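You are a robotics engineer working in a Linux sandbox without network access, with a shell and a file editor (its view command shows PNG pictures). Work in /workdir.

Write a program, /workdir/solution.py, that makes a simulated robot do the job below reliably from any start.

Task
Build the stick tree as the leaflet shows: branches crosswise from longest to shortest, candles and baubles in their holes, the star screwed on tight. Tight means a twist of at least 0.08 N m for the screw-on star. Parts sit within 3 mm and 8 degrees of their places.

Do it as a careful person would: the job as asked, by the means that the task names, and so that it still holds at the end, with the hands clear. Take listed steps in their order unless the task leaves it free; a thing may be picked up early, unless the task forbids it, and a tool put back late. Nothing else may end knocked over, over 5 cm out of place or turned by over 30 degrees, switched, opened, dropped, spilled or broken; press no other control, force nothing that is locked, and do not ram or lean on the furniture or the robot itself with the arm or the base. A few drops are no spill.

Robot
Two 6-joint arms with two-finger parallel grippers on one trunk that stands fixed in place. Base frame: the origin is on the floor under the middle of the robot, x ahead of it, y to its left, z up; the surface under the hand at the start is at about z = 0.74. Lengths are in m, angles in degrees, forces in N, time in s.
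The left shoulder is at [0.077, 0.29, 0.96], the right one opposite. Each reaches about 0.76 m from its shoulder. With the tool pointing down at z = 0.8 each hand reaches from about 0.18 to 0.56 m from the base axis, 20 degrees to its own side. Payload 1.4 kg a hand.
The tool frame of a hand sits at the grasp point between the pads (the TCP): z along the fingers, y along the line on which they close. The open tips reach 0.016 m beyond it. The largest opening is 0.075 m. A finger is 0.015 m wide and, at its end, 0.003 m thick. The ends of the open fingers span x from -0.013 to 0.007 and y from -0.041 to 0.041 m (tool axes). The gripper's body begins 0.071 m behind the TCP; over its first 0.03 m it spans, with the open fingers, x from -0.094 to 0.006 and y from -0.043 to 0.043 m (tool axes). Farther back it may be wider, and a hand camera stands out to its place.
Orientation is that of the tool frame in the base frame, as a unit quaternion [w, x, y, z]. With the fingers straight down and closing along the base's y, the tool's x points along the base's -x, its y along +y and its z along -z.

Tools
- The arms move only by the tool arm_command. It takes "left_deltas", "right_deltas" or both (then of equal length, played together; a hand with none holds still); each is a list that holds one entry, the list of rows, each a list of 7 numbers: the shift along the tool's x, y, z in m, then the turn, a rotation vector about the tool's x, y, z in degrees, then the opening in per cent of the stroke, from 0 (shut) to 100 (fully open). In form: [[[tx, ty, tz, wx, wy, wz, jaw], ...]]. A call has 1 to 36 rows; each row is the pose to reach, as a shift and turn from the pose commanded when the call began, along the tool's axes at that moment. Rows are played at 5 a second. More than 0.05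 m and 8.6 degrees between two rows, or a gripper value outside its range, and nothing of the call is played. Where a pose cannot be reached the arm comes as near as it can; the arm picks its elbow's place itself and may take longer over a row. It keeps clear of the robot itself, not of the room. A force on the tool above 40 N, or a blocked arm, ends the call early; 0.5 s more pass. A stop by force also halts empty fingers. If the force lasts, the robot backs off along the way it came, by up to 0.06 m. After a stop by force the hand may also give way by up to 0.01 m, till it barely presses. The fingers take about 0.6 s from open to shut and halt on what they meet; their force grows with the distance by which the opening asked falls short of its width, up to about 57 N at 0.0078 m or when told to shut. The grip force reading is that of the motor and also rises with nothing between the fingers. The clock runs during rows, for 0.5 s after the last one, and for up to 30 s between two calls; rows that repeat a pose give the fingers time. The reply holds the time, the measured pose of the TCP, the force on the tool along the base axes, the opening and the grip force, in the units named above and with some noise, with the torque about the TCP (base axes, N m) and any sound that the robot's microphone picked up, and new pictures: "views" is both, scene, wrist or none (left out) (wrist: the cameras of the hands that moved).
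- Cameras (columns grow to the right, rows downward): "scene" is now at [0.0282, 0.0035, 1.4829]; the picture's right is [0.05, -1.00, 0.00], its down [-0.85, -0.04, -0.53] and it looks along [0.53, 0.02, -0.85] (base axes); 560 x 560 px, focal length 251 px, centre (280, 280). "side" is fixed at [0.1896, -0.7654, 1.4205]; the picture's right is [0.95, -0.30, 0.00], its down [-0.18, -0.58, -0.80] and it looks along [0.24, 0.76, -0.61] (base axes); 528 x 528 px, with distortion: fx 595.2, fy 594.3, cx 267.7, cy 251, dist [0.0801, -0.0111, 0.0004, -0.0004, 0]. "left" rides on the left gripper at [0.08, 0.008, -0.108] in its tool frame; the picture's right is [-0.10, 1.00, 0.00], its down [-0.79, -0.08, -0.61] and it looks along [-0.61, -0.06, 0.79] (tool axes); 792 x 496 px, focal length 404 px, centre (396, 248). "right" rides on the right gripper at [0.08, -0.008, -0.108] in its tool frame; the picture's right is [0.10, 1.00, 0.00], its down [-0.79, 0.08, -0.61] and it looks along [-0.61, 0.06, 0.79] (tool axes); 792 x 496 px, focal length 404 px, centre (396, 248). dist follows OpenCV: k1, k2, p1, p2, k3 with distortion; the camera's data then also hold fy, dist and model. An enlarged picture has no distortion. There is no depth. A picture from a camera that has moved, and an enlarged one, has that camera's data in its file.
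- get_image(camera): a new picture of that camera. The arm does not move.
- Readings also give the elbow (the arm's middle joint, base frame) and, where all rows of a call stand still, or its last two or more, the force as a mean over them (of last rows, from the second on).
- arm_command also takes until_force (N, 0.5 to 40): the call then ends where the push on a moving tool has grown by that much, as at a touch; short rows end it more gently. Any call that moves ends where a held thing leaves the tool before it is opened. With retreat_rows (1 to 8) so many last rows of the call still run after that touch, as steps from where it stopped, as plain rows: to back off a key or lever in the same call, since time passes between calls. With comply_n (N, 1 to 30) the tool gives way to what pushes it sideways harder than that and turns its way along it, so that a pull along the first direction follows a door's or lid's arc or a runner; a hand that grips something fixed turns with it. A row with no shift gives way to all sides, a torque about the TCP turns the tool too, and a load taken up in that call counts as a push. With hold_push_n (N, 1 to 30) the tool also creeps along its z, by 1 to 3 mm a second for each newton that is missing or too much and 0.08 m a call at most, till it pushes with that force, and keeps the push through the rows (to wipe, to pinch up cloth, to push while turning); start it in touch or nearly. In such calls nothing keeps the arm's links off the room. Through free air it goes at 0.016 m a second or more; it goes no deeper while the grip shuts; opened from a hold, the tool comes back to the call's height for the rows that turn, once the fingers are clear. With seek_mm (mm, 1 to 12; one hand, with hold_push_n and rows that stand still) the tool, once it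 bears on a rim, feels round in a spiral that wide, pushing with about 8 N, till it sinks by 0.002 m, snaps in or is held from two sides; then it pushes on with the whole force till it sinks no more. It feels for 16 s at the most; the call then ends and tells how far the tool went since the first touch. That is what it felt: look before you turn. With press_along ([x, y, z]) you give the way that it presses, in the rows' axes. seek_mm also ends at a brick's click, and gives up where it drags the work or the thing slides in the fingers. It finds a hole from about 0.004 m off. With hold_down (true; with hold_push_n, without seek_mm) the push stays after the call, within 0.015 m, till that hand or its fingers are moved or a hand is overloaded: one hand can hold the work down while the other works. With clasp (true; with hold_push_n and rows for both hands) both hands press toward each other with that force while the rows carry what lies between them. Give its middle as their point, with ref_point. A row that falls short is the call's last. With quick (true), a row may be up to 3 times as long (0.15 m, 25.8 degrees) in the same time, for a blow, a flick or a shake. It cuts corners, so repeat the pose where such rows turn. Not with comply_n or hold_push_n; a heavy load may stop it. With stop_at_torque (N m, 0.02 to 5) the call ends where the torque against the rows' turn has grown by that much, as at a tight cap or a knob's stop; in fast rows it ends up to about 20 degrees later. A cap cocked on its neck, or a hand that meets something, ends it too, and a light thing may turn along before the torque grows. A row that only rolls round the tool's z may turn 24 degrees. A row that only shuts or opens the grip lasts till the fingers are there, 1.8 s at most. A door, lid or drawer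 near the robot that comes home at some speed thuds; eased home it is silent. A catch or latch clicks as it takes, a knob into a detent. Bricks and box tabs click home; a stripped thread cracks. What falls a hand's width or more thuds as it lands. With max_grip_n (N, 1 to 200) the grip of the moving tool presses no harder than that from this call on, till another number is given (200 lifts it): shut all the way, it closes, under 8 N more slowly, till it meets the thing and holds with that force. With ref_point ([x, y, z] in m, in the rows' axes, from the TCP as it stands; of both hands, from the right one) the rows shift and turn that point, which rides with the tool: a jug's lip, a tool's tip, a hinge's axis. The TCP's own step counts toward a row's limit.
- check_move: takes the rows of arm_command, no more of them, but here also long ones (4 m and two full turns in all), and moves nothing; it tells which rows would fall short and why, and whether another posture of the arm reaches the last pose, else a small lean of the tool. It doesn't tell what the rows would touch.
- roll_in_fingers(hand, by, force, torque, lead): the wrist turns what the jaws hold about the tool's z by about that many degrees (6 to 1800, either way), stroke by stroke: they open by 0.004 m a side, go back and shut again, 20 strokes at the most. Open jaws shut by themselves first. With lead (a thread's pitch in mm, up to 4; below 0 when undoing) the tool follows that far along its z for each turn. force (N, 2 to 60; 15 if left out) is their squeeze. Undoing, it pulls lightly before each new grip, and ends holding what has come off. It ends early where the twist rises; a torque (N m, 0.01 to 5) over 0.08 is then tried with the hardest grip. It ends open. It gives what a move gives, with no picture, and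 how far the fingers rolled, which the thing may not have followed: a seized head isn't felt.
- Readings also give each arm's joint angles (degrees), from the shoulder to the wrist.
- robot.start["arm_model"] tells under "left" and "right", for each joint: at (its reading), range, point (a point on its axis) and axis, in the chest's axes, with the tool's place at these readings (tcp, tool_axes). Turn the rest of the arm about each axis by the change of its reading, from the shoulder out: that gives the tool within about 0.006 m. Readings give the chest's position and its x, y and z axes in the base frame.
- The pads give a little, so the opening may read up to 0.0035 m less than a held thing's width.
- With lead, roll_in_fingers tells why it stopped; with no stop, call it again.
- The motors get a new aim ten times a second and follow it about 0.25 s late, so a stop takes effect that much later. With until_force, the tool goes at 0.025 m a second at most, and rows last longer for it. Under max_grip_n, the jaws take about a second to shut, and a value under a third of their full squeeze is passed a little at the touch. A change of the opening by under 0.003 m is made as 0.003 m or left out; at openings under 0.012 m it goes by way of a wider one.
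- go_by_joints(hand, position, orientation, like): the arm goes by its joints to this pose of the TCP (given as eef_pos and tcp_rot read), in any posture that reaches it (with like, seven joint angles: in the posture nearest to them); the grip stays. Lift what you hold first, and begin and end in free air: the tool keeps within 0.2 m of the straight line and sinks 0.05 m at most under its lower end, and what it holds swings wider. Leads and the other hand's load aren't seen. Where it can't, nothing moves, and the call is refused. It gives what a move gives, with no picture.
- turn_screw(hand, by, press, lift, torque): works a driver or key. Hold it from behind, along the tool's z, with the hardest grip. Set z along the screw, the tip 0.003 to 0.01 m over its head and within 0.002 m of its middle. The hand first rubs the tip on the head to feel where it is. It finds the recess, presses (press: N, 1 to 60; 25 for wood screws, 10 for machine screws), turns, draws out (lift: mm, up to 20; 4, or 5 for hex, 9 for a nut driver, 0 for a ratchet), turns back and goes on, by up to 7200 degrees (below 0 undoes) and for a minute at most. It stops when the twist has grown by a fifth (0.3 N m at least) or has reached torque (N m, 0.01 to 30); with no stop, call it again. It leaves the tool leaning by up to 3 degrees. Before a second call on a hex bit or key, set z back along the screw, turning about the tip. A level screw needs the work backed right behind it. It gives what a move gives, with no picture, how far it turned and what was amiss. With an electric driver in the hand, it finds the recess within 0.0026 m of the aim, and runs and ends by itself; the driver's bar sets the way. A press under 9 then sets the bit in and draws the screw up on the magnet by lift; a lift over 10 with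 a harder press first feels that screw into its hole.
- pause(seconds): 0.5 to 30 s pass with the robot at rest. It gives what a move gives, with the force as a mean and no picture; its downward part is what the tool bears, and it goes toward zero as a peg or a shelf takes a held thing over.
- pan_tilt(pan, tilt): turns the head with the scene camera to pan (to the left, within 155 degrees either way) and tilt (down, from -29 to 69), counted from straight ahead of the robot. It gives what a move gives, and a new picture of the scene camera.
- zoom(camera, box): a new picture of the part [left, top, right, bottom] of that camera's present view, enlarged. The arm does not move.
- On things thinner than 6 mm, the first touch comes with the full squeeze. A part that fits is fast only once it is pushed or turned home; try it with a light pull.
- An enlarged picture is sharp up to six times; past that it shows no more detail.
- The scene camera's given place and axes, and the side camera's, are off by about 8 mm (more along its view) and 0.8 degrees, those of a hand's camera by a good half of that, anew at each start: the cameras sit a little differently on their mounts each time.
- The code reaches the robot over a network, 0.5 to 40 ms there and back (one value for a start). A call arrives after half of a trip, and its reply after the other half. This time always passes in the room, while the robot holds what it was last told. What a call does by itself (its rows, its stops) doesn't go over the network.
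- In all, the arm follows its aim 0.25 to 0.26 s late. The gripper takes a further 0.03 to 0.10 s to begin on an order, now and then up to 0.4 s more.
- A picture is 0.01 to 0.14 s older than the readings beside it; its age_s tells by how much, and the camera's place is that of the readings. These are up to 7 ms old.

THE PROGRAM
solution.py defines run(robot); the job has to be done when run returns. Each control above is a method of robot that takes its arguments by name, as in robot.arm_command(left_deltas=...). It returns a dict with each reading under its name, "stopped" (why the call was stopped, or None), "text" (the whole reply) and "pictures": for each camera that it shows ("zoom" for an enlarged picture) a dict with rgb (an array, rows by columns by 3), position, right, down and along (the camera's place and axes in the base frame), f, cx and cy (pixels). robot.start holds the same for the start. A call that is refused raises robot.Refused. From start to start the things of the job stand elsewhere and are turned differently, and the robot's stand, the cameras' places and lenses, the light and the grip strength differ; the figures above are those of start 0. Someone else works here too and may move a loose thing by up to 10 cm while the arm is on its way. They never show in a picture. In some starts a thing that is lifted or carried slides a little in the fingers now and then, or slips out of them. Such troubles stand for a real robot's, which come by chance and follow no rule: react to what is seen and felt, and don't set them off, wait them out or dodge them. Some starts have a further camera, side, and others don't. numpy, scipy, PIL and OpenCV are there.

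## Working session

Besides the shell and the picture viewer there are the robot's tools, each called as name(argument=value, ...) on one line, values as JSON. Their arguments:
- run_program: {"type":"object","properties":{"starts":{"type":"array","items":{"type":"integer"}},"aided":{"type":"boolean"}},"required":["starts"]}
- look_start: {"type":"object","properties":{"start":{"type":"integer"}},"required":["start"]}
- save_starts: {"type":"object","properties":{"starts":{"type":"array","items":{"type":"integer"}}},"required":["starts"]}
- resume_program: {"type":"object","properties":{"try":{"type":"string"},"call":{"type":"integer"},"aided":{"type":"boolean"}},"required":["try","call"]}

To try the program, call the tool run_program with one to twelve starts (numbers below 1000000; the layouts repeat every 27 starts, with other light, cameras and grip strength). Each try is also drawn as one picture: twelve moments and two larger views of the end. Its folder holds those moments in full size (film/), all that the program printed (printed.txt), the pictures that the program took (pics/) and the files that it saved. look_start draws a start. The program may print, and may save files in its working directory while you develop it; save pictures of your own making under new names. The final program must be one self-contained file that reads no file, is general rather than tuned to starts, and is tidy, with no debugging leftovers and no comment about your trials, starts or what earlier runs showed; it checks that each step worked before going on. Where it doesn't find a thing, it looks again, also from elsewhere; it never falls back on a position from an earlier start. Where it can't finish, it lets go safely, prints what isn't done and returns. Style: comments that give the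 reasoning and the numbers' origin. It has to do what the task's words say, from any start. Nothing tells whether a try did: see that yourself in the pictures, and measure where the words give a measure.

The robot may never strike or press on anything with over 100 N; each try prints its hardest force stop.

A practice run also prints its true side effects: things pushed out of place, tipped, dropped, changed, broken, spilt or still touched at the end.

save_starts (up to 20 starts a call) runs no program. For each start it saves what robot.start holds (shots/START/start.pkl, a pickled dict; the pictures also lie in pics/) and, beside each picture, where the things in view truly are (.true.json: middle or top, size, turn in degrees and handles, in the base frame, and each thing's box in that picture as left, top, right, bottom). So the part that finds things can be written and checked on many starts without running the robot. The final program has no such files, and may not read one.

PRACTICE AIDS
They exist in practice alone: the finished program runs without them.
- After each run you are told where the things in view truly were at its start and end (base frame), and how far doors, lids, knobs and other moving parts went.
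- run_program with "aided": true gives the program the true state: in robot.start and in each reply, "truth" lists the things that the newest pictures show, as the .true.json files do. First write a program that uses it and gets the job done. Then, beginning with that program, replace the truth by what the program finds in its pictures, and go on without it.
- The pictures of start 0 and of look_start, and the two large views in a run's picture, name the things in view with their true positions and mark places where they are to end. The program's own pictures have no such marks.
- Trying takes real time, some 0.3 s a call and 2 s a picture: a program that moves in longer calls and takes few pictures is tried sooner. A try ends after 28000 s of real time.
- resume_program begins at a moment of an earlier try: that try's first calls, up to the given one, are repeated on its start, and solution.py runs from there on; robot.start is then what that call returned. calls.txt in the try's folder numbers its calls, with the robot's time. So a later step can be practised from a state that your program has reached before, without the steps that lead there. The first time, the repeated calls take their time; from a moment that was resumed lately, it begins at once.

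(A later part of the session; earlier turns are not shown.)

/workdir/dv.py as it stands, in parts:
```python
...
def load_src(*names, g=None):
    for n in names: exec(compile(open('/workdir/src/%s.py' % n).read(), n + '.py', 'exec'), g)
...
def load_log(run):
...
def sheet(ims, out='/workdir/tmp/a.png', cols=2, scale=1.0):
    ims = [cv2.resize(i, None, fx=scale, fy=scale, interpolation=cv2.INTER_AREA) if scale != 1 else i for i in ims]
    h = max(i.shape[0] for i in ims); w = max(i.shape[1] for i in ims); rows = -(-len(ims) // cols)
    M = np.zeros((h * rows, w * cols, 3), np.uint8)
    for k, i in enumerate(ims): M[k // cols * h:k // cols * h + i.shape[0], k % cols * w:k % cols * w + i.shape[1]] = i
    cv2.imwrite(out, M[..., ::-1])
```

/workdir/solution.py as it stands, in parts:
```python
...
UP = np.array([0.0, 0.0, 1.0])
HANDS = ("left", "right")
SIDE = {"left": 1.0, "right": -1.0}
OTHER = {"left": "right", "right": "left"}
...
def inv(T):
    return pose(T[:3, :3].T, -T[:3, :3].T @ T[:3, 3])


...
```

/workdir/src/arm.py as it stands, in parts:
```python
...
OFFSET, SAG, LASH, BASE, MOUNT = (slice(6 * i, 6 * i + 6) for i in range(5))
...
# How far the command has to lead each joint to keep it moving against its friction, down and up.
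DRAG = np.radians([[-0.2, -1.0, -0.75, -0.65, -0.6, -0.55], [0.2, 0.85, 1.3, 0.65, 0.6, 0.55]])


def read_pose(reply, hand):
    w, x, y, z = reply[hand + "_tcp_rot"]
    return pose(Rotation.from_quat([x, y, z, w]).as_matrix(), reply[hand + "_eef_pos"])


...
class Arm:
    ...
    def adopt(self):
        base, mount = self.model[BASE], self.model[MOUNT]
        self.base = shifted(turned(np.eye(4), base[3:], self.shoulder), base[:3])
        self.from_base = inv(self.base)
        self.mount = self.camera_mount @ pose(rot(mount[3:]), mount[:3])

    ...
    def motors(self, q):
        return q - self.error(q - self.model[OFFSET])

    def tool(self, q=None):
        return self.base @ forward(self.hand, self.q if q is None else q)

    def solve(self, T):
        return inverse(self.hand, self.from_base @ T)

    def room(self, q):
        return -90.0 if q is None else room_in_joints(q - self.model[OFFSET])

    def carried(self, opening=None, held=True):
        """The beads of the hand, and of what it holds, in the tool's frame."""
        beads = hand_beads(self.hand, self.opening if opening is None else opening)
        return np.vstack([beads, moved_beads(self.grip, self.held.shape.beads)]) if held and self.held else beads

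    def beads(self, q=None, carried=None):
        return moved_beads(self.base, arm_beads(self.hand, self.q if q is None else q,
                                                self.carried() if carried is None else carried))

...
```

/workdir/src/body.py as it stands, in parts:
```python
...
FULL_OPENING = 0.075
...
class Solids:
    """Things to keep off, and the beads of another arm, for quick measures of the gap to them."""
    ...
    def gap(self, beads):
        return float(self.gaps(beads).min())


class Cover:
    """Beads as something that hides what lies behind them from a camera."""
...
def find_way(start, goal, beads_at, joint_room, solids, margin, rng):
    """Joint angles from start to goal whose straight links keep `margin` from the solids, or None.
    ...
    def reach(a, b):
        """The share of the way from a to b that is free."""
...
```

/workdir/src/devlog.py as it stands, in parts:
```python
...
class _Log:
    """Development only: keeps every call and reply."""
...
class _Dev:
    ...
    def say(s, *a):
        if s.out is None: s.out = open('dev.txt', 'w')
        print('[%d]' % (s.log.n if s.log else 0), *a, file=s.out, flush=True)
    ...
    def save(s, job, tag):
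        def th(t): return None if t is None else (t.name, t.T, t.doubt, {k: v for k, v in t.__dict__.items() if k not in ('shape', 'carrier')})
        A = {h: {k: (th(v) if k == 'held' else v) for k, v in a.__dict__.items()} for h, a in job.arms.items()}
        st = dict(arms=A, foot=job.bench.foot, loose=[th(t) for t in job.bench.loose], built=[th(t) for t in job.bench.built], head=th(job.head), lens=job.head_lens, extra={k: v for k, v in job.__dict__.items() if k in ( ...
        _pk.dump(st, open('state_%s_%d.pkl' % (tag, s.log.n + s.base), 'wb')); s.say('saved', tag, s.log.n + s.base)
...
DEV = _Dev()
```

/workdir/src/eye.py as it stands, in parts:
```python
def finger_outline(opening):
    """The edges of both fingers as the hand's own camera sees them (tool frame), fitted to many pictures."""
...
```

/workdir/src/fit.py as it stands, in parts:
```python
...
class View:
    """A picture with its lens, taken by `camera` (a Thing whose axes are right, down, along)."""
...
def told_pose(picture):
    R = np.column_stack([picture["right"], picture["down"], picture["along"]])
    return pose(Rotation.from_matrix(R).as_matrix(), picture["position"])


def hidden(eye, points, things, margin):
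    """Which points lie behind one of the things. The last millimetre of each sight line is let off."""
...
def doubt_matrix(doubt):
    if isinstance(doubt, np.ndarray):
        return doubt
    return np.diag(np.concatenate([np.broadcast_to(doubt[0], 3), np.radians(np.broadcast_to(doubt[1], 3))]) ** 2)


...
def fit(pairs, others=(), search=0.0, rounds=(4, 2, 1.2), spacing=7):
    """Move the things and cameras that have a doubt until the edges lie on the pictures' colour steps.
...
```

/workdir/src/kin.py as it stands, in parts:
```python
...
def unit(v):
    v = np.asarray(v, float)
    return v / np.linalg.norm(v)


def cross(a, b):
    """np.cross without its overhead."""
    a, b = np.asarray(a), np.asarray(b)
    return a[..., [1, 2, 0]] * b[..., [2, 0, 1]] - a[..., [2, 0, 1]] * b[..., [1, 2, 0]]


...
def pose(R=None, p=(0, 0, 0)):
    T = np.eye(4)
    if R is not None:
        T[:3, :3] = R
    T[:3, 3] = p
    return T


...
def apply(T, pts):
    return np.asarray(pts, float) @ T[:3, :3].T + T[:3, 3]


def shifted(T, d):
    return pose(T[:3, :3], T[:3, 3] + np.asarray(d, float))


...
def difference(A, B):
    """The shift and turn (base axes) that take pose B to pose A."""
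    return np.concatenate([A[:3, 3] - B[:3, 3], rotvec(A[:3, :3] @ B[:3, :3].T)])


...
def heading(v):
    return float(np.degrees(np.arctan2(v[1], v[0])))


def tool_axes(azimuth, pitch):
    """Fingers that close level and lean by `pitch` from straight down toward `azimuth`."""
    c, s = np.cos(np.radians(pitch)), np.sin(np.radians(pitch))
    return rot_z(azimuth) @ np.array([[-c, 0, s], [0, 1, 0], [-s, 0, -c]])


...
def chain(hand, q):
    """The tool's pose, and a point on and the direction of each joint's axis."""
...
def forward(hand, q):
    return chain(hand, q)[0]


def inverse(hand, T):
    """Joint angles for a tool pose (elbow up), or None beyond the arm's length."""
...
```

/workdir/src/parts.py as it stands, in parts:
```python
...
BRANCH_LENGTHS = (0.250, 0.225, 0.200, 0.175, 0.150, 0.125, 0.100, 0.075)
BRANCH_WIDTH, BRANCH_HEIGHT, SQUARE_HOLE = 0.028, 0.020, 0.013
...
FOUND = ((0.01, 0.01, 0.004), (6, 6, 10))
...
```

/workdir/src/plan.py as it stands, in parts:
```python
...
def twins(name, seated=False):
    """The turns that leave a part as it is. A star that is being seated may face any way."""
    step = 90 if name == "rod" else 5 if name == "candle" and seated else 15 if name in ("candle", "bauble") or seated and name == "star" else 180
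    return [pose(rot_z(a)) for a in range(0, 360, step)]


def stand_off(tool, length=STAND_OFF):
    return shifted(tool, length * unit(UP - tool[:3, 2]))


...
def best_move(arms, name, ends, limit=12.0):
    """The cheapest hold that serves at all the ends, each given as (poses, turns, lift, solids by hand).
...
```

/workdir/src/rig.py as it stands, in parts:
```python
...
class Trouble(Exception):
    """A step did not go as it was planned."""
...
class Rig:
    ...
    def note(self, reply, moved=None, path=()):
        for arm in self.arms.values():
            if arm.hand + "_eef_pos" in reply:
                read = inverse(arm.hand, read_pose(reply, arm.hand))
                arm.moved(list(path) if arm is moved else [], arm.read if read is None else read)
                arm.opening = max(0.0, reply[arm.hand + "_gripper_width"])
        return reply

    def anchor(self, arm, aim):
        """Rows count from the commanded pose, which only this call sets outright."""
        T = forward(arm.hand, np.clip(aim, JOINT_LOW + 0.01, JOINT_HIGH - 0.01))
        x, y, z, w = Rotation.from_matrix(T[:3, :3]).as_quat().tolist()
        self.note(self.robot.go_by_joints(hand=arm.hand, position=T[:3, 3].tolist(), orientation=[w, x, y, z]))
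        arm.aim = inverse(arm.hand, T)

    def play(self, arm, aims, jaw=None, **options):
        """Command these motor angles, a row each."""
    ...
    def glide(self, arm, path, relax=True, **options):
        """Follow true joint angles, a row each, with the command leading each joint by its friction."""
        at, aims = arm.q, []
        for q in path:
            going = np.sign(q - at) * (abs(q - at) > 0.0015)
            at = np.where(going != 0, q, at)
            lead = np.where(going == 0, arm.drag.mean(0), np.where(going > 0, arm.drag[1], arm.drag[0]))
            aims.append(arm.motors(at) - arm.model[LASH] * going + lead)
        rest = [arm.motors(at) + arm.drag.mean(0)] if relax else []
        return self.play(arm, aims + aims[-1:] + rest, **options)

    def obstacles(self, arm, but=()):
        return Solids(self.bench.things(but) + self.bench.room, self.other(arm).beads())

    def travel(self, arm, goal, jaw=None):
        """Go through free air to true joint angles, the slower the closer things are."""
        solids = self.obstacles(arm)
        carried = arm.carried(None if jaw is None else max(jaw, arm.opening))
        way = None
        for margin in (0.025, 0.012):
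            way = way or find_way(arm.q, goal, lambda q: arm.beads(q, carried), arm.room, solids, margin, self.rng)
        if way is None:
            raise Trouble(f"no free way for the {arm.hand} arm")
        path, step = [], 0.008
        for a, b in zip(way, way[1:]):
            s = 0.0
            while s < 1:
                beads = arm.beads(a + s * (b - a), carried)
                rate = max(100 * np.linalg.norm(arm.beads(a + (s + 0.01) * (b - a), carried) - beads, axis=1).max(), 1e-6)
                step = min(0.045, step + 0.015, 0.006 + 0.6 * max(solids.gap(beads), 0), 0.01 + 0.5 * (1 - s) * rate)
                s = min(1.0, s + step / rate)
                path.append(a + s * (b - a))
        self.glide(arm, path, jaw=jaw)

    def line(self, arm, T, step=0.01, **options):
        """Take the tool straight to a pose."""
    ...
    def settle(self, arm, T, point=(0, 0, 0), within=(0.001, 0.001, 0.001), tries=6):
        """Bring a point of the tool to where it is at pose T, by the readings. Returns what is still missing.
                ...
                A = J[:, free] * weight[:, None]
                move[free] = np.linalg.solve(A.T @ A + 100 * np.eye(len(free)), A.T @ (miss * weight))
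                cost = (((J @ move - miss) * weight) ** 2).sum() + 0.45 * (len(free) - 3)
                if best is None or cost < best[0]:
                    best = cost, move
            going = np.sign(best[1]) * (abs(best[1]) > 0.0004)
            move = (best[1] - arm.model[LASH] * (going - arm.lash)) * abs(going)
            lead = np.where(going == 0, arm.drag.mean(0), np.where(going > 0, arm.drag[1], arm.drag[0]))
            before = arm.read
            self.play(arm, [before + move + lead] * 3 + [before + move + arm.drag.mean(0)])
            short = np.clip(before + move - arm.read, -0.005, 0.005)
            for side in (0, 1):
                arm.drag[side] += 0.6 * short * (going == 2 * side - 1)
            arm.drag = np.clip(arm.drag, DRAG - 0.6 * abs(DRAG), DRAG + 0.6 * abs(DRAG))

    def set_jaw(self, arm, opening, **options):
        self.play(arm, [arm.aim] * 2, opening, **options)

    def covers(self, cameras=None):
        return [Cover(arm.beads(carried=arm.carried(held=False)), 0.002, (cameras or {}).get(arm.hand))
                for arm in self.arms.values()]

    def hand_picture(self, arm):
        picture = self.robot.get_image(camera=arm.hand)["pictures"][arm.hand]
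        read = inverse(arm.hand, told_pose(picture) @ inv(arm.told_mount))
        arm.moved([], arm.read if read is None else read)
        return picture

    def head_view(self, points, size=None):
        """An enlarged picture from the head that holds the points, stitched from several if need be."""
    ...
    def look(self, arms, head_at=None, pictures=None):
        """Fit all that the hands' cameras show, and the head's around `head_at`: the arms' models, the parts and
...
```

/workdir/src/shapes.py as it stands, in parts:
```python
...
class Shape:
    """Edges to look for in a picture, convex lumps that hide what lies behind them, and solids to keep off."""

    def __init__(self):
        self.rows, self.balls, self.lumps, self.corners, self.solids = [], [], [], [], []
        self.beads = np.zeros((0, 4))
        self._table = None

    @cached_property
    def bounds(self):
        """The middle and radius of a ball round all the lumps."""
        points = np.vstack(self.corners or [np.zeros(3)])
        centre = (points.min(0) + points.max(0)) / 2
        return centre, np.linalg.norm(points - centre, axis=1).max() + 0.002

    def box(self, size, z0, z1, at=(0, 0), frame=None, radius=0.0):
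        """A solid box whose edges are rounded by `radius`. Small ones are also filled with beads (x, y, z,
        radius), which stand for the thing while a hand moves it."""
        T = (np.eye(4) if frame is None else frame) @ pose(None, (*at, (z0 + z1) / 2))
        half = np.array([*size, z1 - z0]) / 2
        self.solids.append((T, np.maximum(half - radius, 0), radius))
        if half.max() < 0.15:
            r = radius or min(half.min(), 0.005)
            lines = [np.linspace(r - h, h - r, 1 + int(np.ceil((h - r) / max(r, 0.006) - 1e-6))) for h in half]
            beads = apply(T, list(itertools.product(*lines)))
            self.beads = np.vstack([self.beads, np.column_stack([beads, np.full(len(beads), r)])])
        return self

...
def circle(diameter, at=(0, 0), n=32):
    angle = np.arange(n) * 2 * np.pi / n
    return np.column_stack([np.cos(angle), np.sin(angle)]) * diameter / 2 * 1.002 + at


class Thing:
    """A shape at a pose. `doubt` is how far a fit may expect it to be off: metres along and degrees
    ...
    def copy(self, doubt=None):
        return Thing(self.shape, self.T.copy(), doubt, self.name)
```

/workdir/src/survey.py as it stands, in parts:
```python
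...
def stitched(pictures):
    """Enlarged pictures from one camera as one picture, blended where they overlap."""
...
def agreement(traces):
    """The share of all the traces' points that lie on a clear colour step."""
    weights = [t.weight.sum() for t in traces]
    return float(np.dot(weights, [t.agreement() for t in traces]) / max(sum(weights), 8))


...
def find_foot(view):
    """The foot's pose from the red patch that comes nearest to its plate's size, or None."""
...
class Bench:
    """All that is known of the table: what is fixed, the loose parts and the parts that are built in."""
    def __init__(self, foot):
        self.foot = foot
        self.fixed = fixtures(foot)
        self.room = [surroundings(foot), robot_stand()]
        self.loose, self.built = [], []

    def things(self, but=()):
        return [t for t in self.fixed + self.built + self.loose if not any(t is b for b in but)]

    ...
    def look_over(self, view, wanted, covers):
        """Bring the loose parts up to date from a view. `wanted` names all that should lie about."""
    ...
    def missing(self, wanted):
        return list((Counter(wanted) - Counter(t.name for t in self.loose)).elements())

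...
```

```bash
cd /workdir
python - <<'EOF'
p=open('/workdir/src/arm.py').read()
p=p.replace('''def read_pose(reply, hand):''','''STIFFNESS = np.array([80, 80, 80, 10, 10, 10])  # N m for each radian that a joint lies behind its command
DENSITY = 550  # of wood, for the weight of what is held


def read_pose(reply, hand):''',1).replace("0.55], [0.2, 0.85, 1.3, 0.65, 0.6, 0.55]])\n\n\nSTIFFNESS","0.55], [0.2, 0.85, 1.3, 0.65, 0.6, 0.55]])\nSTIFFNESS")
p=p.replace('''    def tool(self, q=None):''','''    def lead(self, going, q=None):
        """How far the command has to lead each joint to move it down (-1) or up (1), or to let it rest (0)."""
        lead = self.drag.mean(0) + going * np.ptp(self.drag, axis=0) / 2
        if self.held:
            T, points, axes = chain(self.hand, self.q if q is None else q)
            centre = apply(T @ self.grip, self.held.shape.bounds[0])
            lead = lead + 9.81 * DENSITY * self.held.shape.volume * cross(axes, centre - points)[:, 2] / STIFFNESS
        return lead

    def tool(self, q=None):''',1)
open('/workdir/src/arm.py','w').write(p)
p=open('/workdir/src/shapes.py').read()
p=p.replace('''    def box(self, size''','''    @cached_property
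    def volume(self):
        return sum(8 * np.prod(half + radius) for _, half, radius in self.solids)

    def box(self, size''',1)
open('/workdir/src/shapes.py','w').write(p)
p=open('/workdir/src/rig.py').read()
p=p.replace('''            lead = np.where(going == 0, arm.drag.mean(0), np.where(going > 0, arm.drag[1], arm.drag[0]))
            aims.append(arm.motors(at) - arm.model[LASH] * going + lead)
        rest = [arm.motors(at) + arm.drag.mean(0)] if relax else []''','''            aims.append(arm.motors(at) - arm.model[LASH] * going + arm.lead(going, at))
        rest = [arm.motors(at) + arm.lead(0, at)] if relax else []''')
p=p.replace('''            lead = np.where(going == 0, arm.drag.mean(0), np.where(going > 0, arm.drag[1], arm.drag[0]))
            before = arm.read
            self.play(arm, [before + move + lead] * 3 + [before + move + arm.drag.mean(0)])
''','''            before = arm.read
            self.play(arm, [before + move + arm.lead(going)] * 3 + [before + move + arm.lead(0)])
            DEV.say('settle', arm.hand, 'miss', (miss[:3] * 1000).round(2), 'want', np.degrees(move).round(2), 'got', np.degrees(arm.read - before).round(2))
''')
p=p.replace('''    def set_jaw(self, arm, opening, **options):
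        self.play(arm, [arm.aim] * 2, opening, **options)
''','''    def set_jaw(self, arm, *openings, **options):
        """Take the jaws through these openings, a row each."""
        rows = [[0, 0, 0, 0, 0, 0, 100 * min(1.0, max(0.0, opening / FULL_OPENING))] for opening in openings]
        arm.jaw = rows[-1][6] / 100 * FULL_OPENING
        return self.note(self.robot.arm_command(**{arm.hand + "_deltas": [rows]}, **options))
''')
p=p.replace('''        solids = self.obstacles(arm)
        carried''','''        solids = Solids(self.bench.things() + self.bench.room + [self.bench.carpet], self.other(arm).beads())
        carried''')
p=p.replace('''        for margin in (0.025, 0.012):
            way = way or find_way(arm.q, goal, lambda q: arm.beads(q, carried), arm.room, solids, margin, self.rng)''','''        unsure = math.sqrt(np.trace(arm.camera().doubt[:3, :3]))
        for margin in (0.022 + unsure, 0.01 + unsure):
            way = way or find_way(arm.q, goal, lambda q: arm.beads(q, carried), arm.room, solids, margin, self.rng)''')
p=p.replace('''        self.glide(arm, path, jaw=jaw)
''','''        self.glide(arm, path, jaw=jaw)
        DEV.say('travel', arm.hand, len(path), 'rows, miss', (difference(arm.tool(), arm.tool(goal))[:3] * 1000).round(1), np.degrees(arm.q - goal).round(2), arm.held and arm.held.name)
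''')
open('/workdir/src/rig.py','w').write(p)
p=open('/workdir/src/survey.py').read()
p=p.replace('''        self.loose, self.built = [], []
''','''        self.loose, self.built = [], []
        # Ways through free air keep over the height of a lying part, in case one is not known.
        self.carpet = Thing(Shape().box((1.2, 3.0), -0.3, BRANCH_HEIGHT, (0.385, 0)), foot)
''')
open('/workdir/src/survey.py','w').write(p)
EOF
cat > src/scout.py <<'EOF'
# ---------------------------------------------------------------- getting to know the table

KIT = ["rod", "star"] + [f"branch {i + 1}" for i in range(len(BRANCH_LENGTHS))] + 4 * ["candle", "bauble"]
PARKED = {hand: pose(tool_axes(0, 0), (0.26, 0.42 * SIDE[hand], 1.0)) for hand in HANDS}  # out of the head's view


class Scout(Rig):
    """Finds the parts, and places to look at them from."""

    def wake(self):
        """Take the arms out of the way, find the foot, and fit the head's and the hands' cameras."""
        for arm in self.arms.values():
            self.anchor(arm, inverse(arm.hand, shifted(forward(arm.hand, arm.read), (-0.01, 0, 0.01))))
            self.line(arm, PARKED[arm.hand], 0.04, jaw=FULL_OPENING)
            camera = Thing(None, arm.told_mount.copy(), (0.004, 0.3))
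            fingers = Thing(finger_outline(FULL_OPENING), np.eye(4))
            views = [View(picture, camera) for picture in (self.robot.start["pictures"][arm.hand], self.hand_picture(arm))]
            traces = fit([(view, fingers) for view in views], search=0.008, rounds=(4, 3, 2, 1.2), spacing=4)
            DEV.say('fingers', arm.hand, [round(t.agreement(), 2) for t in traces], difference(camera.T, arm.told_mount) * 1000)
            arm.camera_mount = camera.T
            arm.adopt()
        for pan, tilt in ((0, 58), (0, 48), (20, 58), (-20, 58)):
            picture = self.robot.pan_tilt(pan=pan, tilt=tilt)["pictures"]["scene"]
            self.head = Thing(None, told_pose(picture), (0.02, 2), "head")
            self.head_lens = picture["f"], np.array([picture["cx"], picture["cy"]]), picture["rgb"].shape[1]
            foot = find_foot(View(picture, self.head))
            if foot is not None:
                break
        else:
            raise Trouble("the tree's foot is not to be seen")
        view = self.table_view(foot)
        closer = find_foot(view)
        self.bench = Bench(foot if closer is None else closer)
        fit([(view, thing) for thing in self.bench.fixed[:4]], search=0.012, rounds=(4, 3))
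        traces = fit([(view, thing) for thing in self.bench.fixed], rounds=(3, 2, 1.2))
        DEV.say('head', [round(t.agreement(), 2) for t in traces], self.bench.foot[:3, 3], heading(self.bench.foot[:, 0]))
        self.head.doubt = 4 * self.head.covariance  # it was fitted to things that are only a few pixels high
        self.survey(view)
        for arm in self.arms.values():
            self.calibrate(arm)

    def table_view(self, foot):
        corners = list(itertools.product((-0.24, 0.3), (-0.56, 0.56), (0,)))
        return self.head_view(apply(foot, corners), 160)

    def wanted(self):
        """The names of the parts that should lie about."""
        placed = self.bench.built + [arm.held for arm in self.arms.values() if arm.held]
        return list((Counter(KIT) - Counter(t.name for t in placed)).elements())

    def park(self, arm):
        if gap(arm.tool(), PARKED[arm.hand])[0] > 0.04:
            self.travel(arm, arm.solve(PARKED[arm.hand]))

    def survey(self, view=None):
        """Bring the loose parts up to date with the head's camera."""
        if view is None:
            for arm in self.arms.values():
                self.park(arm)
            view = self.table_view(self.bench.foot)
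        view.camera = self.head.copy()
        self.bench.look_over(view, self.wanted(), self.covers())
        self.overview = view
        DEV.say('survey', [(t.name, t.p.round(3).tolist()) for t in self.bench.loose], 'missing', self.bench.missing(self.wanted()))

    def viewpoint(self, arm, points, merit=None, avoid=None, margin=0.02, distances=(0.18, 0.22, 0.28)):
        """Joint angles from which a hand's camera sees the points past its own fingers, or None. `merit` rates
        a line of sight (camera to points); the arm keeps `margin` from all things and from the beads `avoid`."""
        points = np.atleast_2d(points)
        other = self.other(arm)
        things = self.bench.things() + self.bench.room
        solids = Solids(things, other.beads() if avoid is None else np.vstack([avoid, other.beads()]))
        screens = things + [Cover(other.beads(carried=other.carried(held=False)))]
        options = []
        for azimuth, pitch in itertools.product(range(-180, 180, 15), range(0, 80, 15)):
            R = tool_axes(azimuth, pitch)
            for far, aside in itertools.product(distances, (0, -0.4, 0.4)):
                sight = far * R @ unit((-0.32, aside, 0.95))  # 20 degrees over the picture's middle, clear of the fingertips
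                q = arm.solve(pose(R, points.mean(0) - sight - R @ arm.mount[:3, 3]))
                if arm.room(q) > 5:
                    worth = (merit(sight) if merit else 0.2 / far) - 0.1 * abs(aside) - 0.02 * abs(q - arm.q).sum()
                    options.append((worth, points.mean(0) - sight, q))
        best = None, None
        for worth, eye, q in sorted(options, key=lambda o: -o[0]):
            if best[0] is not None and worth <= best[0]:
                break
            worth -= hidden(eye, points, screens, 0.001).mean()
            if (best[0] is None or worth > best[0]) and solids.gap(arm.beads(q)) > margin:
                best = worth, q
        return best[1]

    def calibrate(self, arm):
        """Look at the table from a few very different postures, which settles the arm's model."""
        for turn in range(8):
            spot = apply(self.bench.foot, (0.04, SIDE[arm.hand] * (0.0, 0.16, -0.04, 0.1)[turn % 4], 0.03))
            toward = tool_axes(SIDE[arm.hand] * (-35, -85, -10, 40, -70, 0, 70, -40)[turn], (40, 60, 75, 45, 40, 30, 50, 70)[turn])[:, 2]
            unsure = math.sqrt(np.trace(arm.camera().doubt[:3, :3]))
            q = self.viewpoint(arm, spot, lambda sight: unit(sight) @ toward, None, 0.035 + 1.5 * unsure, (0.24, 0.3, 0.38))
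            if q is not None:
                self.travel(arm, q)
                before = arm.tool()
                ok = self.look([arm])
                DEV.say('calib', arm.hand, ok, 'unsure %.1f' % (unsure * 1000), 'moved', gap(before, arm.tool()))
        self.park(arm)
EOF
cat > src/job.py <<'EOF'
# ---------------------------------------------------------------- the job

TOUCHED = (0.002, 2)  # how far the play in the holes lets the parts of the tree shift
JUST_GRIPPED = ((0.002, 0.0005, 0.002), (1.5, 3, 1.5))  # in the tool's axes: the pads centre and align a part


class Job(Scout):

    def solids(self, but=(), more=()):
        """For each hand, what it has to keep off while the other is parked."""
        things = self.bench.things(but) + self.bench.room + list(more)
        return {hand: Solids(things, self.other(arm).beads(self.other(arm).solve(PARKED[OTHER[hand]])))
                for hand, arm in self.arms.items()}

    def touched(self):
        for thing in self.bench.built:
            thing.doubt = TOUCHED

    def pick(self, thing, reach, lift=0.045):
        arm, hold = reach.arm, reach.hold
        self.park(self.other(arm))
        thing.T, thing.doubt = reach.T, FOUND
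        self.travel(arm, arm.solve(stand_off(thing.T @ hold.T)), reach.opening)
        for length in (0.015, 0):
            self.look([arm])
            DEV.say('pick', thing.name, 'score %.2f seen %d' % (thing.score, thing.seen), 'moved', gap(thing.T, reach.T))
            self.line(arm, stand_off(thing.T @ hold.T, length), 0.008)
        miss = self.settle(arm, thing.T @ hold.T, (0, 0, 0.008))
        DEV.say('at grip', (miss * 1000).round(1), 'opening', arm.opening, 'asked', arm.jaw)
        self.look([arm])
        self.set_jaw(arm, hold.width + 0.002, hold.width - 0.002, 0, 0)
        DEV.say('gripped', arm.opening, hold.width)
        if not -0.005 < arm.opening - hold.width < 0.002:
            raise Trouble(f"the fingers missed the {thing.name}")
        self.bench.loose.remove(thing)
        arm.held, arm.grip, arm.grip_doubt = thing, inv(arm.tool()) @ thing.T, doubt_matrix(JUST_GRIPPED)
        self.line(arm, shifted(arm.tool(), lift * UP), 0.007)
        self.look([arm])
        DEV.say('lifted', thing.score, thing.seen, 'grip off', difference(arm.grip, inv(hold.T)) * 1000)

    def line_up(self, arm, seat, height, within, watchers, head_at=None):
        """Hold a part's lower end `height` over where it is to go."""
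        for attempt in range(7):
            self.look(watchers, head_at)
            want = seat() @ pose(None, height * UP)
            miss = difference(want, arm.held.T)
            DEV.say('line up', arm.held.name, 'score %.2f' % arm.held.score, (miss[:3] * 1000).round(2), np.degrees(miss[3:]).round(1))
            if (abs(miss[:3]) < within).all() and np.linalg.norm(miss[3:]) < 0.03:
                return
            goal = want @ inv(arm.held.T) @ arm.tool()
            if np.linalg.norm(miss[:3]) > 0.005 or np.linalg.norm(miss[3:]) > 0.03:
                self.line(arm, goal, 0.006)
            self.settle(arm, goal, arm.grip[:3, 3], np.multiply(within, 0.6), 3)

    def let_go(self, arm, reach, where):
        thing = arm.held
        self.set_jaw(arm, reach.hold.width - 0.002, reach.opening, reach.opening)
        thing.T, thing.doubt, arm.held = arm.tool() @ arm.grip, TOUCHED, None
        where.append(thing)
        self.line(arm, stand_off(arm.tool()), 0.008)

    def watch(self, arm, reach, lift, points):
        """Bring the other hand's camera to where it sees the points from another side."""
        watcher = self.other(arm)
        tool = reach.T @ reach.hold.T
        swept = np.vstack([arm.beads(arm.solve(T), arm.carried(reach.opening)) for T in (tool, stand_off(tool), shifted(tool, lift * UP))])
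        own = unit(np.mean(points, 0) - (arm.tool() @ arm.mount)[:3, 3])
        q = self.viewpoint(watcher, points, lambda sight: 0.2 * np.linalg.norm(cross(sight, own)) / (sight @ sight), swept)
        if q is None:
            return [arm]
        self.travel(watcher, q, FULL_OPENING)
        return [arm, watcher]

    def seat_rod(self):
        rod = next(t for t in self.bench.loose if t.name == "rod")
        seat = self.bench.foot @ pose(None, (0, 0, 0.02))
        solids = self.solids([rod])
        place, take = best_move(self.arms.values(), "rod", [([seat], twins("rod"), 0.06, solids), ([rod.T], twins("rod"), 0.045, solids)])
        arm = take.arm
        self.pick(rod, take)
        self.travel(arm, arm.solve(shifted(place.T, 0.06 * UP) @ inv(arm.grip)))
        watchers = self.watch(arm, place, 0.06, apply(place.T, [(0, 0, 0.042), (0, 0, 0.06), (0, 0, 0.08)]))
        self.line_up(arm, lambda: place.T, 0.05, (0.002, 0.002, 0.002), watchers)
        self.line_up(arm, lambda: place.T, 0.042, (0.0003, 0.0003, 0.001), watchers)
        for height in (0.034, 0.02, 0.005, -0.002):
            self.line(arm, place.T @ pose(None, height * UP) @ inv(arm.grip), 0.004)
            self.look(watchers)
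            DEV.say('rod at', height, (difference(rod.T, place.T) * 1000).round(1))
        self.let_go(arm, place, self.bench.built)
        self.look(watchers)
        DEV.say('rod left at', rod.score, (difference(rod.T, place.T) * 1000).round(1))
EOF
cat > src/x4.py <<'EOF'
def run(robot):
    robot = DEV.log = _Log(robot)
    job = Job(robot)
    job.wake()
    DEV.save(job, 'awake')
    job.seat_rod()
    DEV.save(job, 'rod')
EOF
cat > b.sh <<'EOF'
python build.py head kin shapes fit parts body survey eye arm rig plan scout job devlog "$@"
EOF
sh b.sh x4 && echo ok
```

```text
ok
```

run_program(starts=[0], aided=true)

```text
start 0: the program ran to its end; ended at 123 s after 91 calls; force stops 0; side effects: none; picture: runs/008_start0/film.png
truly, at the start (base frame, m): square trunk rod middle [0.574, 0.075, 0.855], turned -90.0 degrees; tree branch middle [0.449, 0.262, 0.759], turned -90.0 degrees; tree branch middle [0.509, -0.262, 0.759], turned -90.0 degrees; tree branch middle [0.394, -0.296, 0.759], turned 101.0 degrees; tree branch middle [0.505, 0.351, 0.759], turned -88.0 degrees; tree branch middle [0.308, 0.357, 0.759], turned -131.0 degrees; tree branch middle [0.41, -0.091, 0.759], turned 5.0 degrees; tree branch middle [0.3, -0.312, 0.759], turned -50.0 degrees; tree branch middle [0.282, -0.012, 0.759], turned -54.0 degrees; wooden candle middle [0.572, 0.165, 0.783], turned -90.0 degrees; wooden candle middle [0.572, -0.165, 0.783], turned -90.0 degrees; wooden candle middle [0.572, 0.22, 0.783], turned -90.0 degrees; wooden candle middle [0.572, -0.22, 0.783], turned -90.0 degrees; wooden bauble middle [0.593, -0.043, 0.764], turned -40.0 degrees; wooden bauble middle [0.603, -0.222, 0.755], turned 79.0 degrees; wooden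 bauble middle [0.4, 0.227, 0.764], turned 155.0 degrees
truly, at the end (base frame, m): square trunk rod middle [0.449, 0.0, 0.875], turned -90.0 degrees; tree branch middle [0.449, 0.262, 0.759], turned -90.0 degrees; tree branch middle [0.509, -0.262, 0.759], turned -90.0 degrees; tree branch middle [0.394, -0.296, 0.759], turned 101.0 degrees; tree branch middle [0.505, 0.351, 0.759], turned -88.0 degrees; tree branch middle [0.308, 0.357, 0.759], turned -131.0 degrees; tree branch middle [0.41, -0.091, 0.759], turned 5.0 degrees; tree branch middle [0.3, -0.312, 0.759], turned -50.0 degrees; tree branch middle [0.282, -0.012, 0.759], turned -54.0 degrees; wooden candle middle [0.572, 0.165, 0.783], turned -90.0 degrees; wooden candle middle [0.572, -0.165, 0.783], turned -90.0 degrees; wooden candle middle [0.572, 0.22, 0.783], turned -90.0 degrees; wooden candle middle [0.572, -0.22, 0.783], turned -90.0 degrees; wooden bauble middle [0.593, -0.043, 0.764], turned -40.0 degrees; wooden bauble middle [0.603, -0.222, 0.755], turned 79.0 degrees; wooden bauble middle [0.4, 0.227, 0.764], turned 155.0 degrees
```

```bash
cd /workdir && cut -c1-220 runs/008_start0/dev.txt | sed 's/  */ /g'
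```

```text
[3] fingers left [0.96, 0.97] [ 1.7599 3.7037 0.1845 -0.4865 1.7129 -6.1963]
[6] fingers right [0.98, 0.96] [-0.788 2.382 -2.1368 -2.3033 -2.4898 0.5174]
[10] head [0.99, 0.93, 0.88, 0.9, 0.78] [ 0.4556 -0.0093 0.749 ] 0.1517870873212814
[10] survey [('branch 5', [0.315, 0.349, 0.756]), ('branch 7', [0.307, -0.321, 0.76]), ('branch 4', [0.512, 0.343, 0.757]), ('branch 3', [0.402, -0.306, 0.758]), ('branch 1', [0.456, 0.254, 0.757]), ('branch 2', [0.517, 
[11] travel left 11 rows, miss [0.9 2.2 1.1] [ 0.19 -0.01 0.28 0.42 0.32 -0.29] None
[12] calib left True unsure 17.4 moved (0.011632732467376063, 2.4010442556713976)
[13] travel left 8 rows, miss [-1.8 0.8 -3.4] [-0.2 0.24 -0.11 0.06 0.9 0.59] None
[14] calib left True unsure 0.9 moved (0.0017031426279392776, 0.4096595228706937)
[15] travel left 14 rows, miss [-1.1 -1.6 4. ] [-0.06 -0.57 0.1 0.32 -0.56 -0.48] None
[16] calib left True unsure 0.9 moved (0.0024662403984494177, 0.2760055026808268)
[17] travel left 6 rows, miss [-0.1 -3.1 3.4] [-0.2 -0.53 -0.12 -0.44 -0.35 -0.45] None
[18] calib left True unsure 0.6 moved (0.0011450381823660276, 0.25549865372961106)
[19] travel left 6 rows, miss [ 1.2 -0.7 4. ] [-0.07 -0.5 0.02 -0.32 0.31 0.36] None
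[20] calib left True unsure 0.6 moved (0.0006578767737016794, 0.08944865330166597)
[21] travel left 7 rows, miss [ 1. -5. 0.5] [-0.4 0.58 0.85 0.1 -0.59 -0.12] None
[22] calib left True unsure 0.6 moved (0.00028198947246805845, 0.0764407065294824)
[23] travel left 9 rows, miss [ 2.5 -0.8 5.2] [ 0.36 -0.24 0.73 0.19 -0.58 -0.4 ] None
[24] calib left True unsure 0.6 moved (0.0003189168639838568, 0.0806600405689484)
[25] travel left 9 rows, miss [-2.1 -0.6 -1. ] [-0.35 0.08 0.35 1.02 0.51 0.74] None
[26] calib left True unsure 0.6 moved (0.0004024191269097466, 0.13864160543608972)
[27] travel left 11 rows, miss [ 4.6 -1.1 1.4] [-0.65 0.19 0.6 -0.25 -0.02 0.79] None
[28] travel right 10 rows, miss [-0.2 -2.9 1.8] [-0.32 -0.23 0.23 0.64 -0.11 0.25] None
[29] calib right True unsure 17.3 moved (0.009715182662673821, 2.795412949017958)
[30] travel right 8 rows, miss [-0.3 1.2 3.1] [ 0.45 -0.48 0.28 0.48 -0.8 -0.57] None
[31] calib right True unsure 0.9 moved (0.002244761342740393, 0.9486794637663603)
[32] travel right 14 rows, miss [-1.1 -2.1 -3.5] [-0.25 0.12 -0.41 -0.11 0.65 0.45] None
[33] calib right True unsure 0.8 moved (0.0011099488113453283, 0.1284364034634704)
[34] travel right 6 rows, miss [-0.4 3.6 4.4] [ 0.32 -0.67 -0.17 -0.44 0.26 0.41] None
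[35] calib right True unsure 0.6 moved (0.0007513454915649853, 0.16281718508974594)
[36] travel right 8 rows, miss [-1.4 2.3 4.4] [ 0.39 -0.46 0.22 0.37 -0.31 -0.53] None
[37] calib right True unsure 0.6 moved (0.0005531600072929458, 0.05661403999933977)
[38] travel right 6 rows, miss [-3.1 2.5 -5.8] [ 0.38 0.5 -0.49 -0.27 0.32 0.56] None
[39] calib right True unsure 0.6 moved (0.0008505787895592302, 0.05109192270208345)
[40] travel right 8 rows, miss [-0.4 1.8 4.4] [-0.02 -0.61 -0.1 -0.18 0.55 0.39] None
[41] calib right True unsure 0.5 moved (0.00042647460338926643, 0.07784340019327093)
[42] travel right 10 rows, miss [-1.7 2.4 -1.3] [ 0.58 0.27 0.33 0.59 -0.54 -0.54] None
[43] calib right True unsure 0.6 moved (0.0002646290929958412, 0.11863925846639763)
[44] travel right 11 rows, miss [1.9 3.8 0.7] [ 0.68 -0.09 0.1 0.04 0.37 -0.59] None
[44] saved awake 44
[45] travel left 25 rows, miss [ 0.8 2.4 -2.5] [ 0.44 0.04 0.13 0.78 -0.74 -0.51] None
[46] pick rod score 0.76 seen 102 moved (0.0012923652703098307, 0.676675432127272)
[48] pick rod score 0.99 seen 75 moved (0.0009038992428325602, 0.5595135150454053)
[50] settle left miss [-0.15 1.25 -3.02] want [-0. 0.49 -0. -0.37 0.4 -0.34] got [ 0.08 0.04 0.06 0.03 0.02 -0.25]
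[51] settle left miss [-0.68 0.45 -3.03] want [-0. 0.35 -0. -0.06 0. 0. ] got [-0.05 0.25 -0.01 -0.07 0.03 0.11]
[51] at grip [-0.4 0.2 -0.9] opening 0.0283 asked 0.028
[53] gripped 0.0109 0.012
[55] lifted 0.9253369762616999 34 grip off [1.1081 0.1338 0.3212 4.391 8.9649 6.5455]
[56] travel left 14 rows, miss [ 2.2 0.5 -4.2] [ 0.35 0.74 -0.06 -0.83 -0.53 -0.64] rod
[57] travel right 13 rows, miss [ 3.4 -2.6 1.1] [-0.23 0.11 0.82 0.74 -0.78 -0.34] None
[59] line up rod score 0.99 [-2.16 -0.98 -5.1 ] [-0.2 0.1 0.2]
[61] settle left miss [-1.15 -1.58 -0.91] want [ 0. -0. 0. 0.32 -0.21 0.67] got [ 0.13 -0. 0.01 -0.08 -0.17 0.38]
[63] line up rod score 0.99 [-0.89 0.47 -0.81] [ 0.3 -0.3 0.3]
[65] line up rod score 0.99 [-0.87 0.35 -8.76] [ 0.3 -0.3 0.3]
[67] settle left miss [-0.69 -1.04 0.55] want [-0.27 -0. 0. -0.08 0.37 0.18] got [-0.09 0.01 -0.06 -0.2 0.27 0.11]
[68] settle left miss [-0.79 -0.96 0.2 ] want [-0.2 -0. 0. -0.03 0.14 -0. ] got [-0.21 0.08 0.08 0.06 0.12 0.01]
[70] line up rod score 0.97 [ 0.59 -0. 1.15] [ 0. -0.2 0. ]
[71] settle left miss [ 0.59 -0. 1.15] want [ 0. -0.12 0. -0.16 0.08 -0.28] got [-0.02 0.09 0.18 -0.01 0.12 -0.39]
[72] settle left miss [ 0.13 -0.37 0.66] want [ 0. -0.17 -0. 0. -0. 0.23] got [ 0.01 -0.15 -0.16 -0.1 -0.15 0.48]
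[73] settle left miss [0.21 0.41 0.46] want [ 0. 0. 0. -0.12 -0.05 -0.49] got [-0.01 0.03 0.02 -0.02 -0.02 -0.41]
[75] line up rod score 0.99 [ 0.24 -0.13 -0.03] [-0.1 -0.1 0.1]
[78] rod at 0.034 [ 0.1 -0.5 35.2 2.8 4.4 -1.4]
[81] rod at 0.02 [-0.1 -0.2 21.3 -2.5 1.3 0.1]
[84] rod at 0.005 [-0.3 0.3 3.9 0.7 3. -2.1]
[87] rod at -0.002 [ 0.6 -0.2 1.8 -5.7 -3.3 0.8]
[91] rod left at 0.9783910046282568 [ 0.4 -0.3 2.1 1.9 1.3 -3.1]
[91] saved rod 91
```

```bash
cd /workdir && cat > lk.py <<'EOF'
"""lk.py RUN scale cols n[:cam[:x0,y0,x1,y1]] ...  overlay of the look that ended at call n (cam = index of view); prefix r = raw"""
from dv import *
load_src('head','kin','shapes','fit','parts','body','survey',g=globals())
L=load_log(sys.argv[1]); scale=float(sys.argv[2]); cols=int(sys.argv[3]); ims=[]
def look_pictures(L,n):
    i=[k for k,e in enumerate(L) if e[1]=='note' and e[2]['tag']=='look' and e[0]==n][0]; rec=L[i][2]; out=[]
    for name,pts,T in rec['views']:
        if name in HANDS: p=[e for e in L[:i] if name in (e[3].get('pictures') or {})][-1][3]['pictures'][name]; p=dict(p,rgb=p['rgb'])
        else:
            Z=[]
            for e in L[:i][::-1]:
                if e[1]=='zoom': Z.insert(0,dict(e[3]['pictures']['zoom'],rgb=e[3]['pictures']['zoom']['rgb']))
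                elif Z: break
            p=stitched(Z)
        out.append((name,p,pts,T))
    return out,rec
for a in sys.argv[4:]:
    raw=a[0]=='r'; a=a.lstrip('r').split(':'); V,rec=look_pictures(L,int(a[0]))
    for k,(name,p,pts,T) in enumerate(V):
        if len(a)>1 and a[1] and int(a[1])!=k: continue
        box=list(map(int,a[2].split(','))) if len(a)>2 else [0,0,p['rgb'].shape[1],p['rgb'].shape[0]]
        im=cv2.resize(p['rgb'][box[1]:box[3],box[0]:box[2]],None,fx=scale,fy=scale,interpolation=cv2.INTER_CUBIC if scale>1 else cv2.INTER_AREA).copy()
        for u,v,g in [] if raw else pts: cv2.circle(im,(int(((u-box[0]+.5)*scale-.5)*16),int(((v-box[1]+.5)*scale-.5)*16)),16,(0,255,255) if g else (255,0,255),-1,cv2.LINE_AA,4)
        cv2.putText(im,'%s %s'%(a[0],name),(4,16),0,0.55,(255,255,0),2); ims.append(im)
sheet(ims,cols=cols)
EOF
export OMP_NUM_THREADS=1; python lk.py 008 0.62 2 46 55 75 91
```

```text
(no output)
```

View /workdir/tmp/a.png

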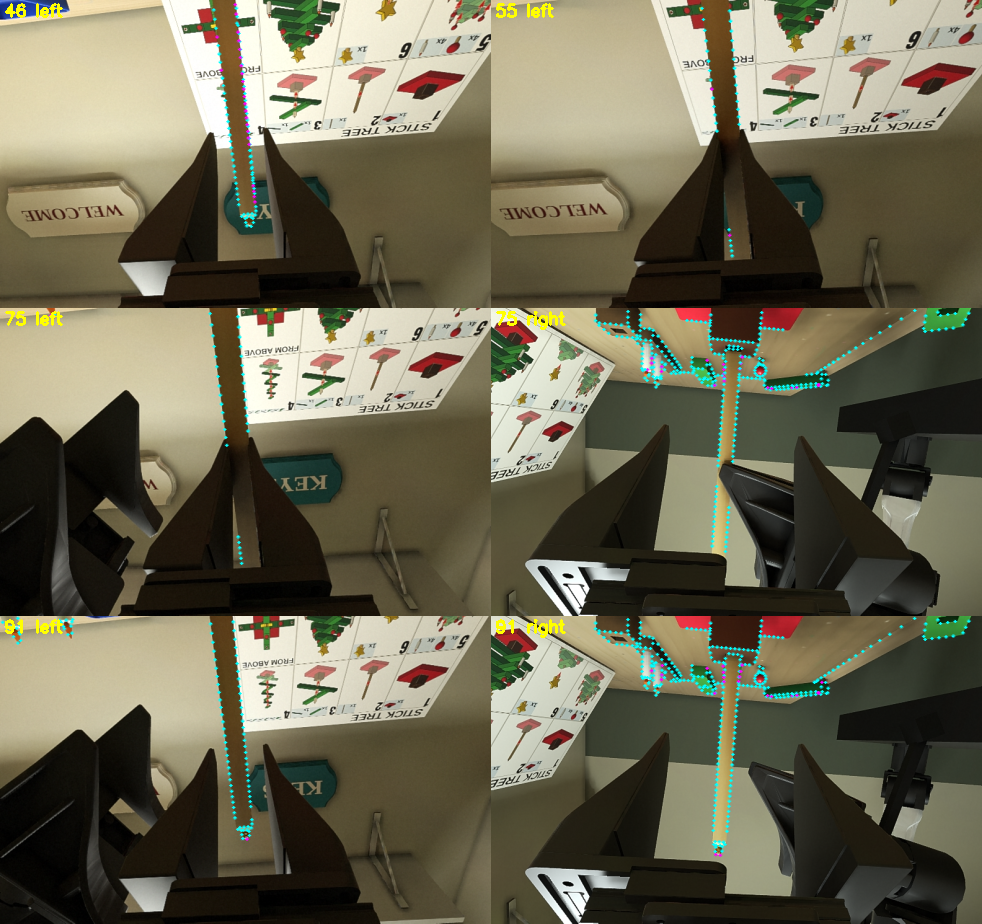

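```bash
cd /workdir && export OMP_NUM_THREADS=1; python lk.py 008 5 4 91:0:365,310,425,375 r91:0:365,310,425,375 91:1:340,335,400,400 r91:1:340,335,400,400 75:1:360,45,420,110 r75:1:360,45,420,110 48:0:370,320,430,385 r48:0:370,320,430,385
```

```text
(no output)
```

View /workdir/tmp/a.png

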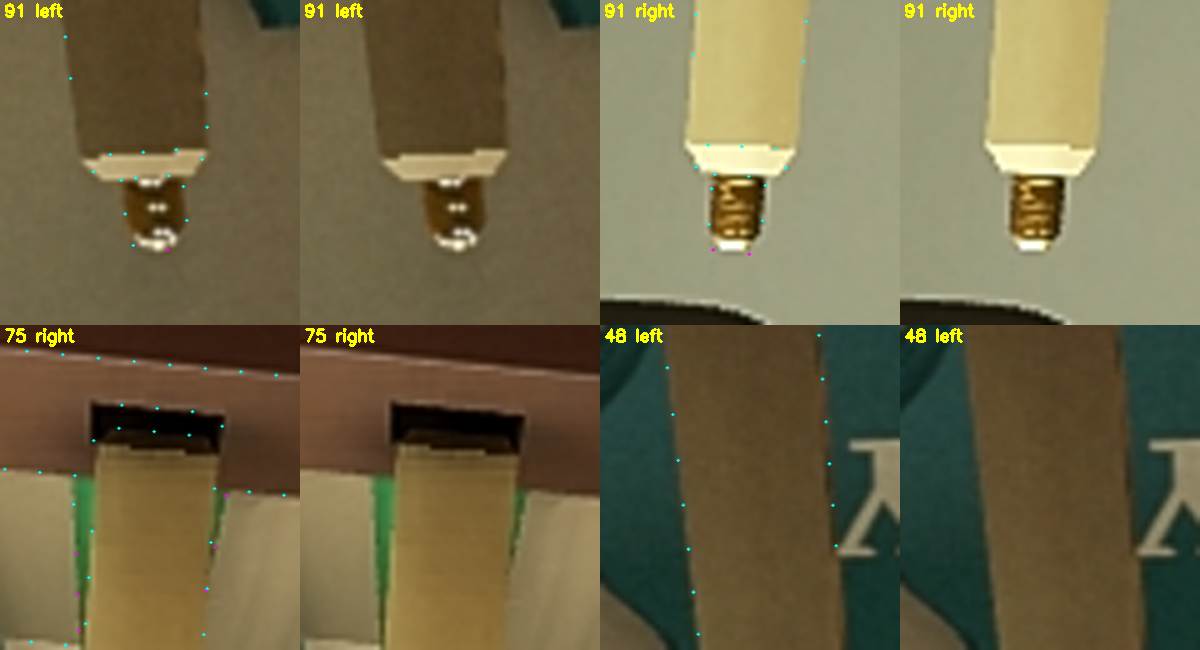

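```bash
cd /workdir && cat > t19.py <<'EOF'
from dv import *
load_src('head','kin','shapes','fit','parts','body','survey',g=globals())
L=load_log(sys.argv[1])
for e in L:
    if e[1]=='note' and e[2]['tag']=='look':
        for n,T,seen,sc in e[2]['things']:
            if n==sys.argv[2] and seen>40: print(e[0],n,(T[:3,3]*1000-[0,0,749]).round(1),seen,round(sc,2),end=' | ')
EOF
export OMP_NUM_THREADS=1; python t19.py 008 rod
```

```text
12 rod [580.2  66.3  -0. ] 73 0.97 | 14 rod [580.2  66.2  -0.2] 41 0.98 | 16 rod [580.3  66.2  -0.5] 111 0.84 | 18 rod [580.4  66.1  -0.5] 104 0.96 | 20 rod [580.6  66.1   0.3] 107 0.82 | 22 rod [580.6  66.1   0.3] 73 0.96 | 26 rod [580.3  66.2   1.1] 109 0.96 | 29 rod [580.4  66.2   1.3] 74 0.97 | 31 rod [580.4  66.2   1.4] 72 0.97 | 33 rod [580.4  66.2   1.5] 102 1.0 | 35 rod [580.4  66.2   1.5] 86 0.99 | 39 rod [580.6  66.2   1.5] 77 0.99 | 41 rod [580.4  66.    1.5] 68 0.81 | 43 rod [580.4  66.    1.8] 54 0.98 | 46 rod [579.5  66.8   1.4] 102 0.76 | 48 rod [579.9  66.1   1. ] 75 0.99 | 52 rod [580.4  66.1   0.9] 67 0.98 | 59 rod [457.7  -8.3  75.1] 95 0.99 | 63 rod [456.4  -9.8  70.8] 96 0.99 | 65 rod [456.4  -9.7  70.8] 96 0.99 | 70 rod [455.   -9.3  60.9] 100 0.97 | 75 rod [455.3  -9.2  62. ] 100 0.99 | 78 rod [455.6  -9.7  55.2] 99 1.0 | 81 rod [455.4  -9.5  41.3] 100 0.99 | 84 rod [455.3  -9.   23.9] 105 0.98 | 87 rod [456.2  -9.5  21.8] 101 0.99 | 91 rod [456.   -9.6  22.1] 152 0.98 | 
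```

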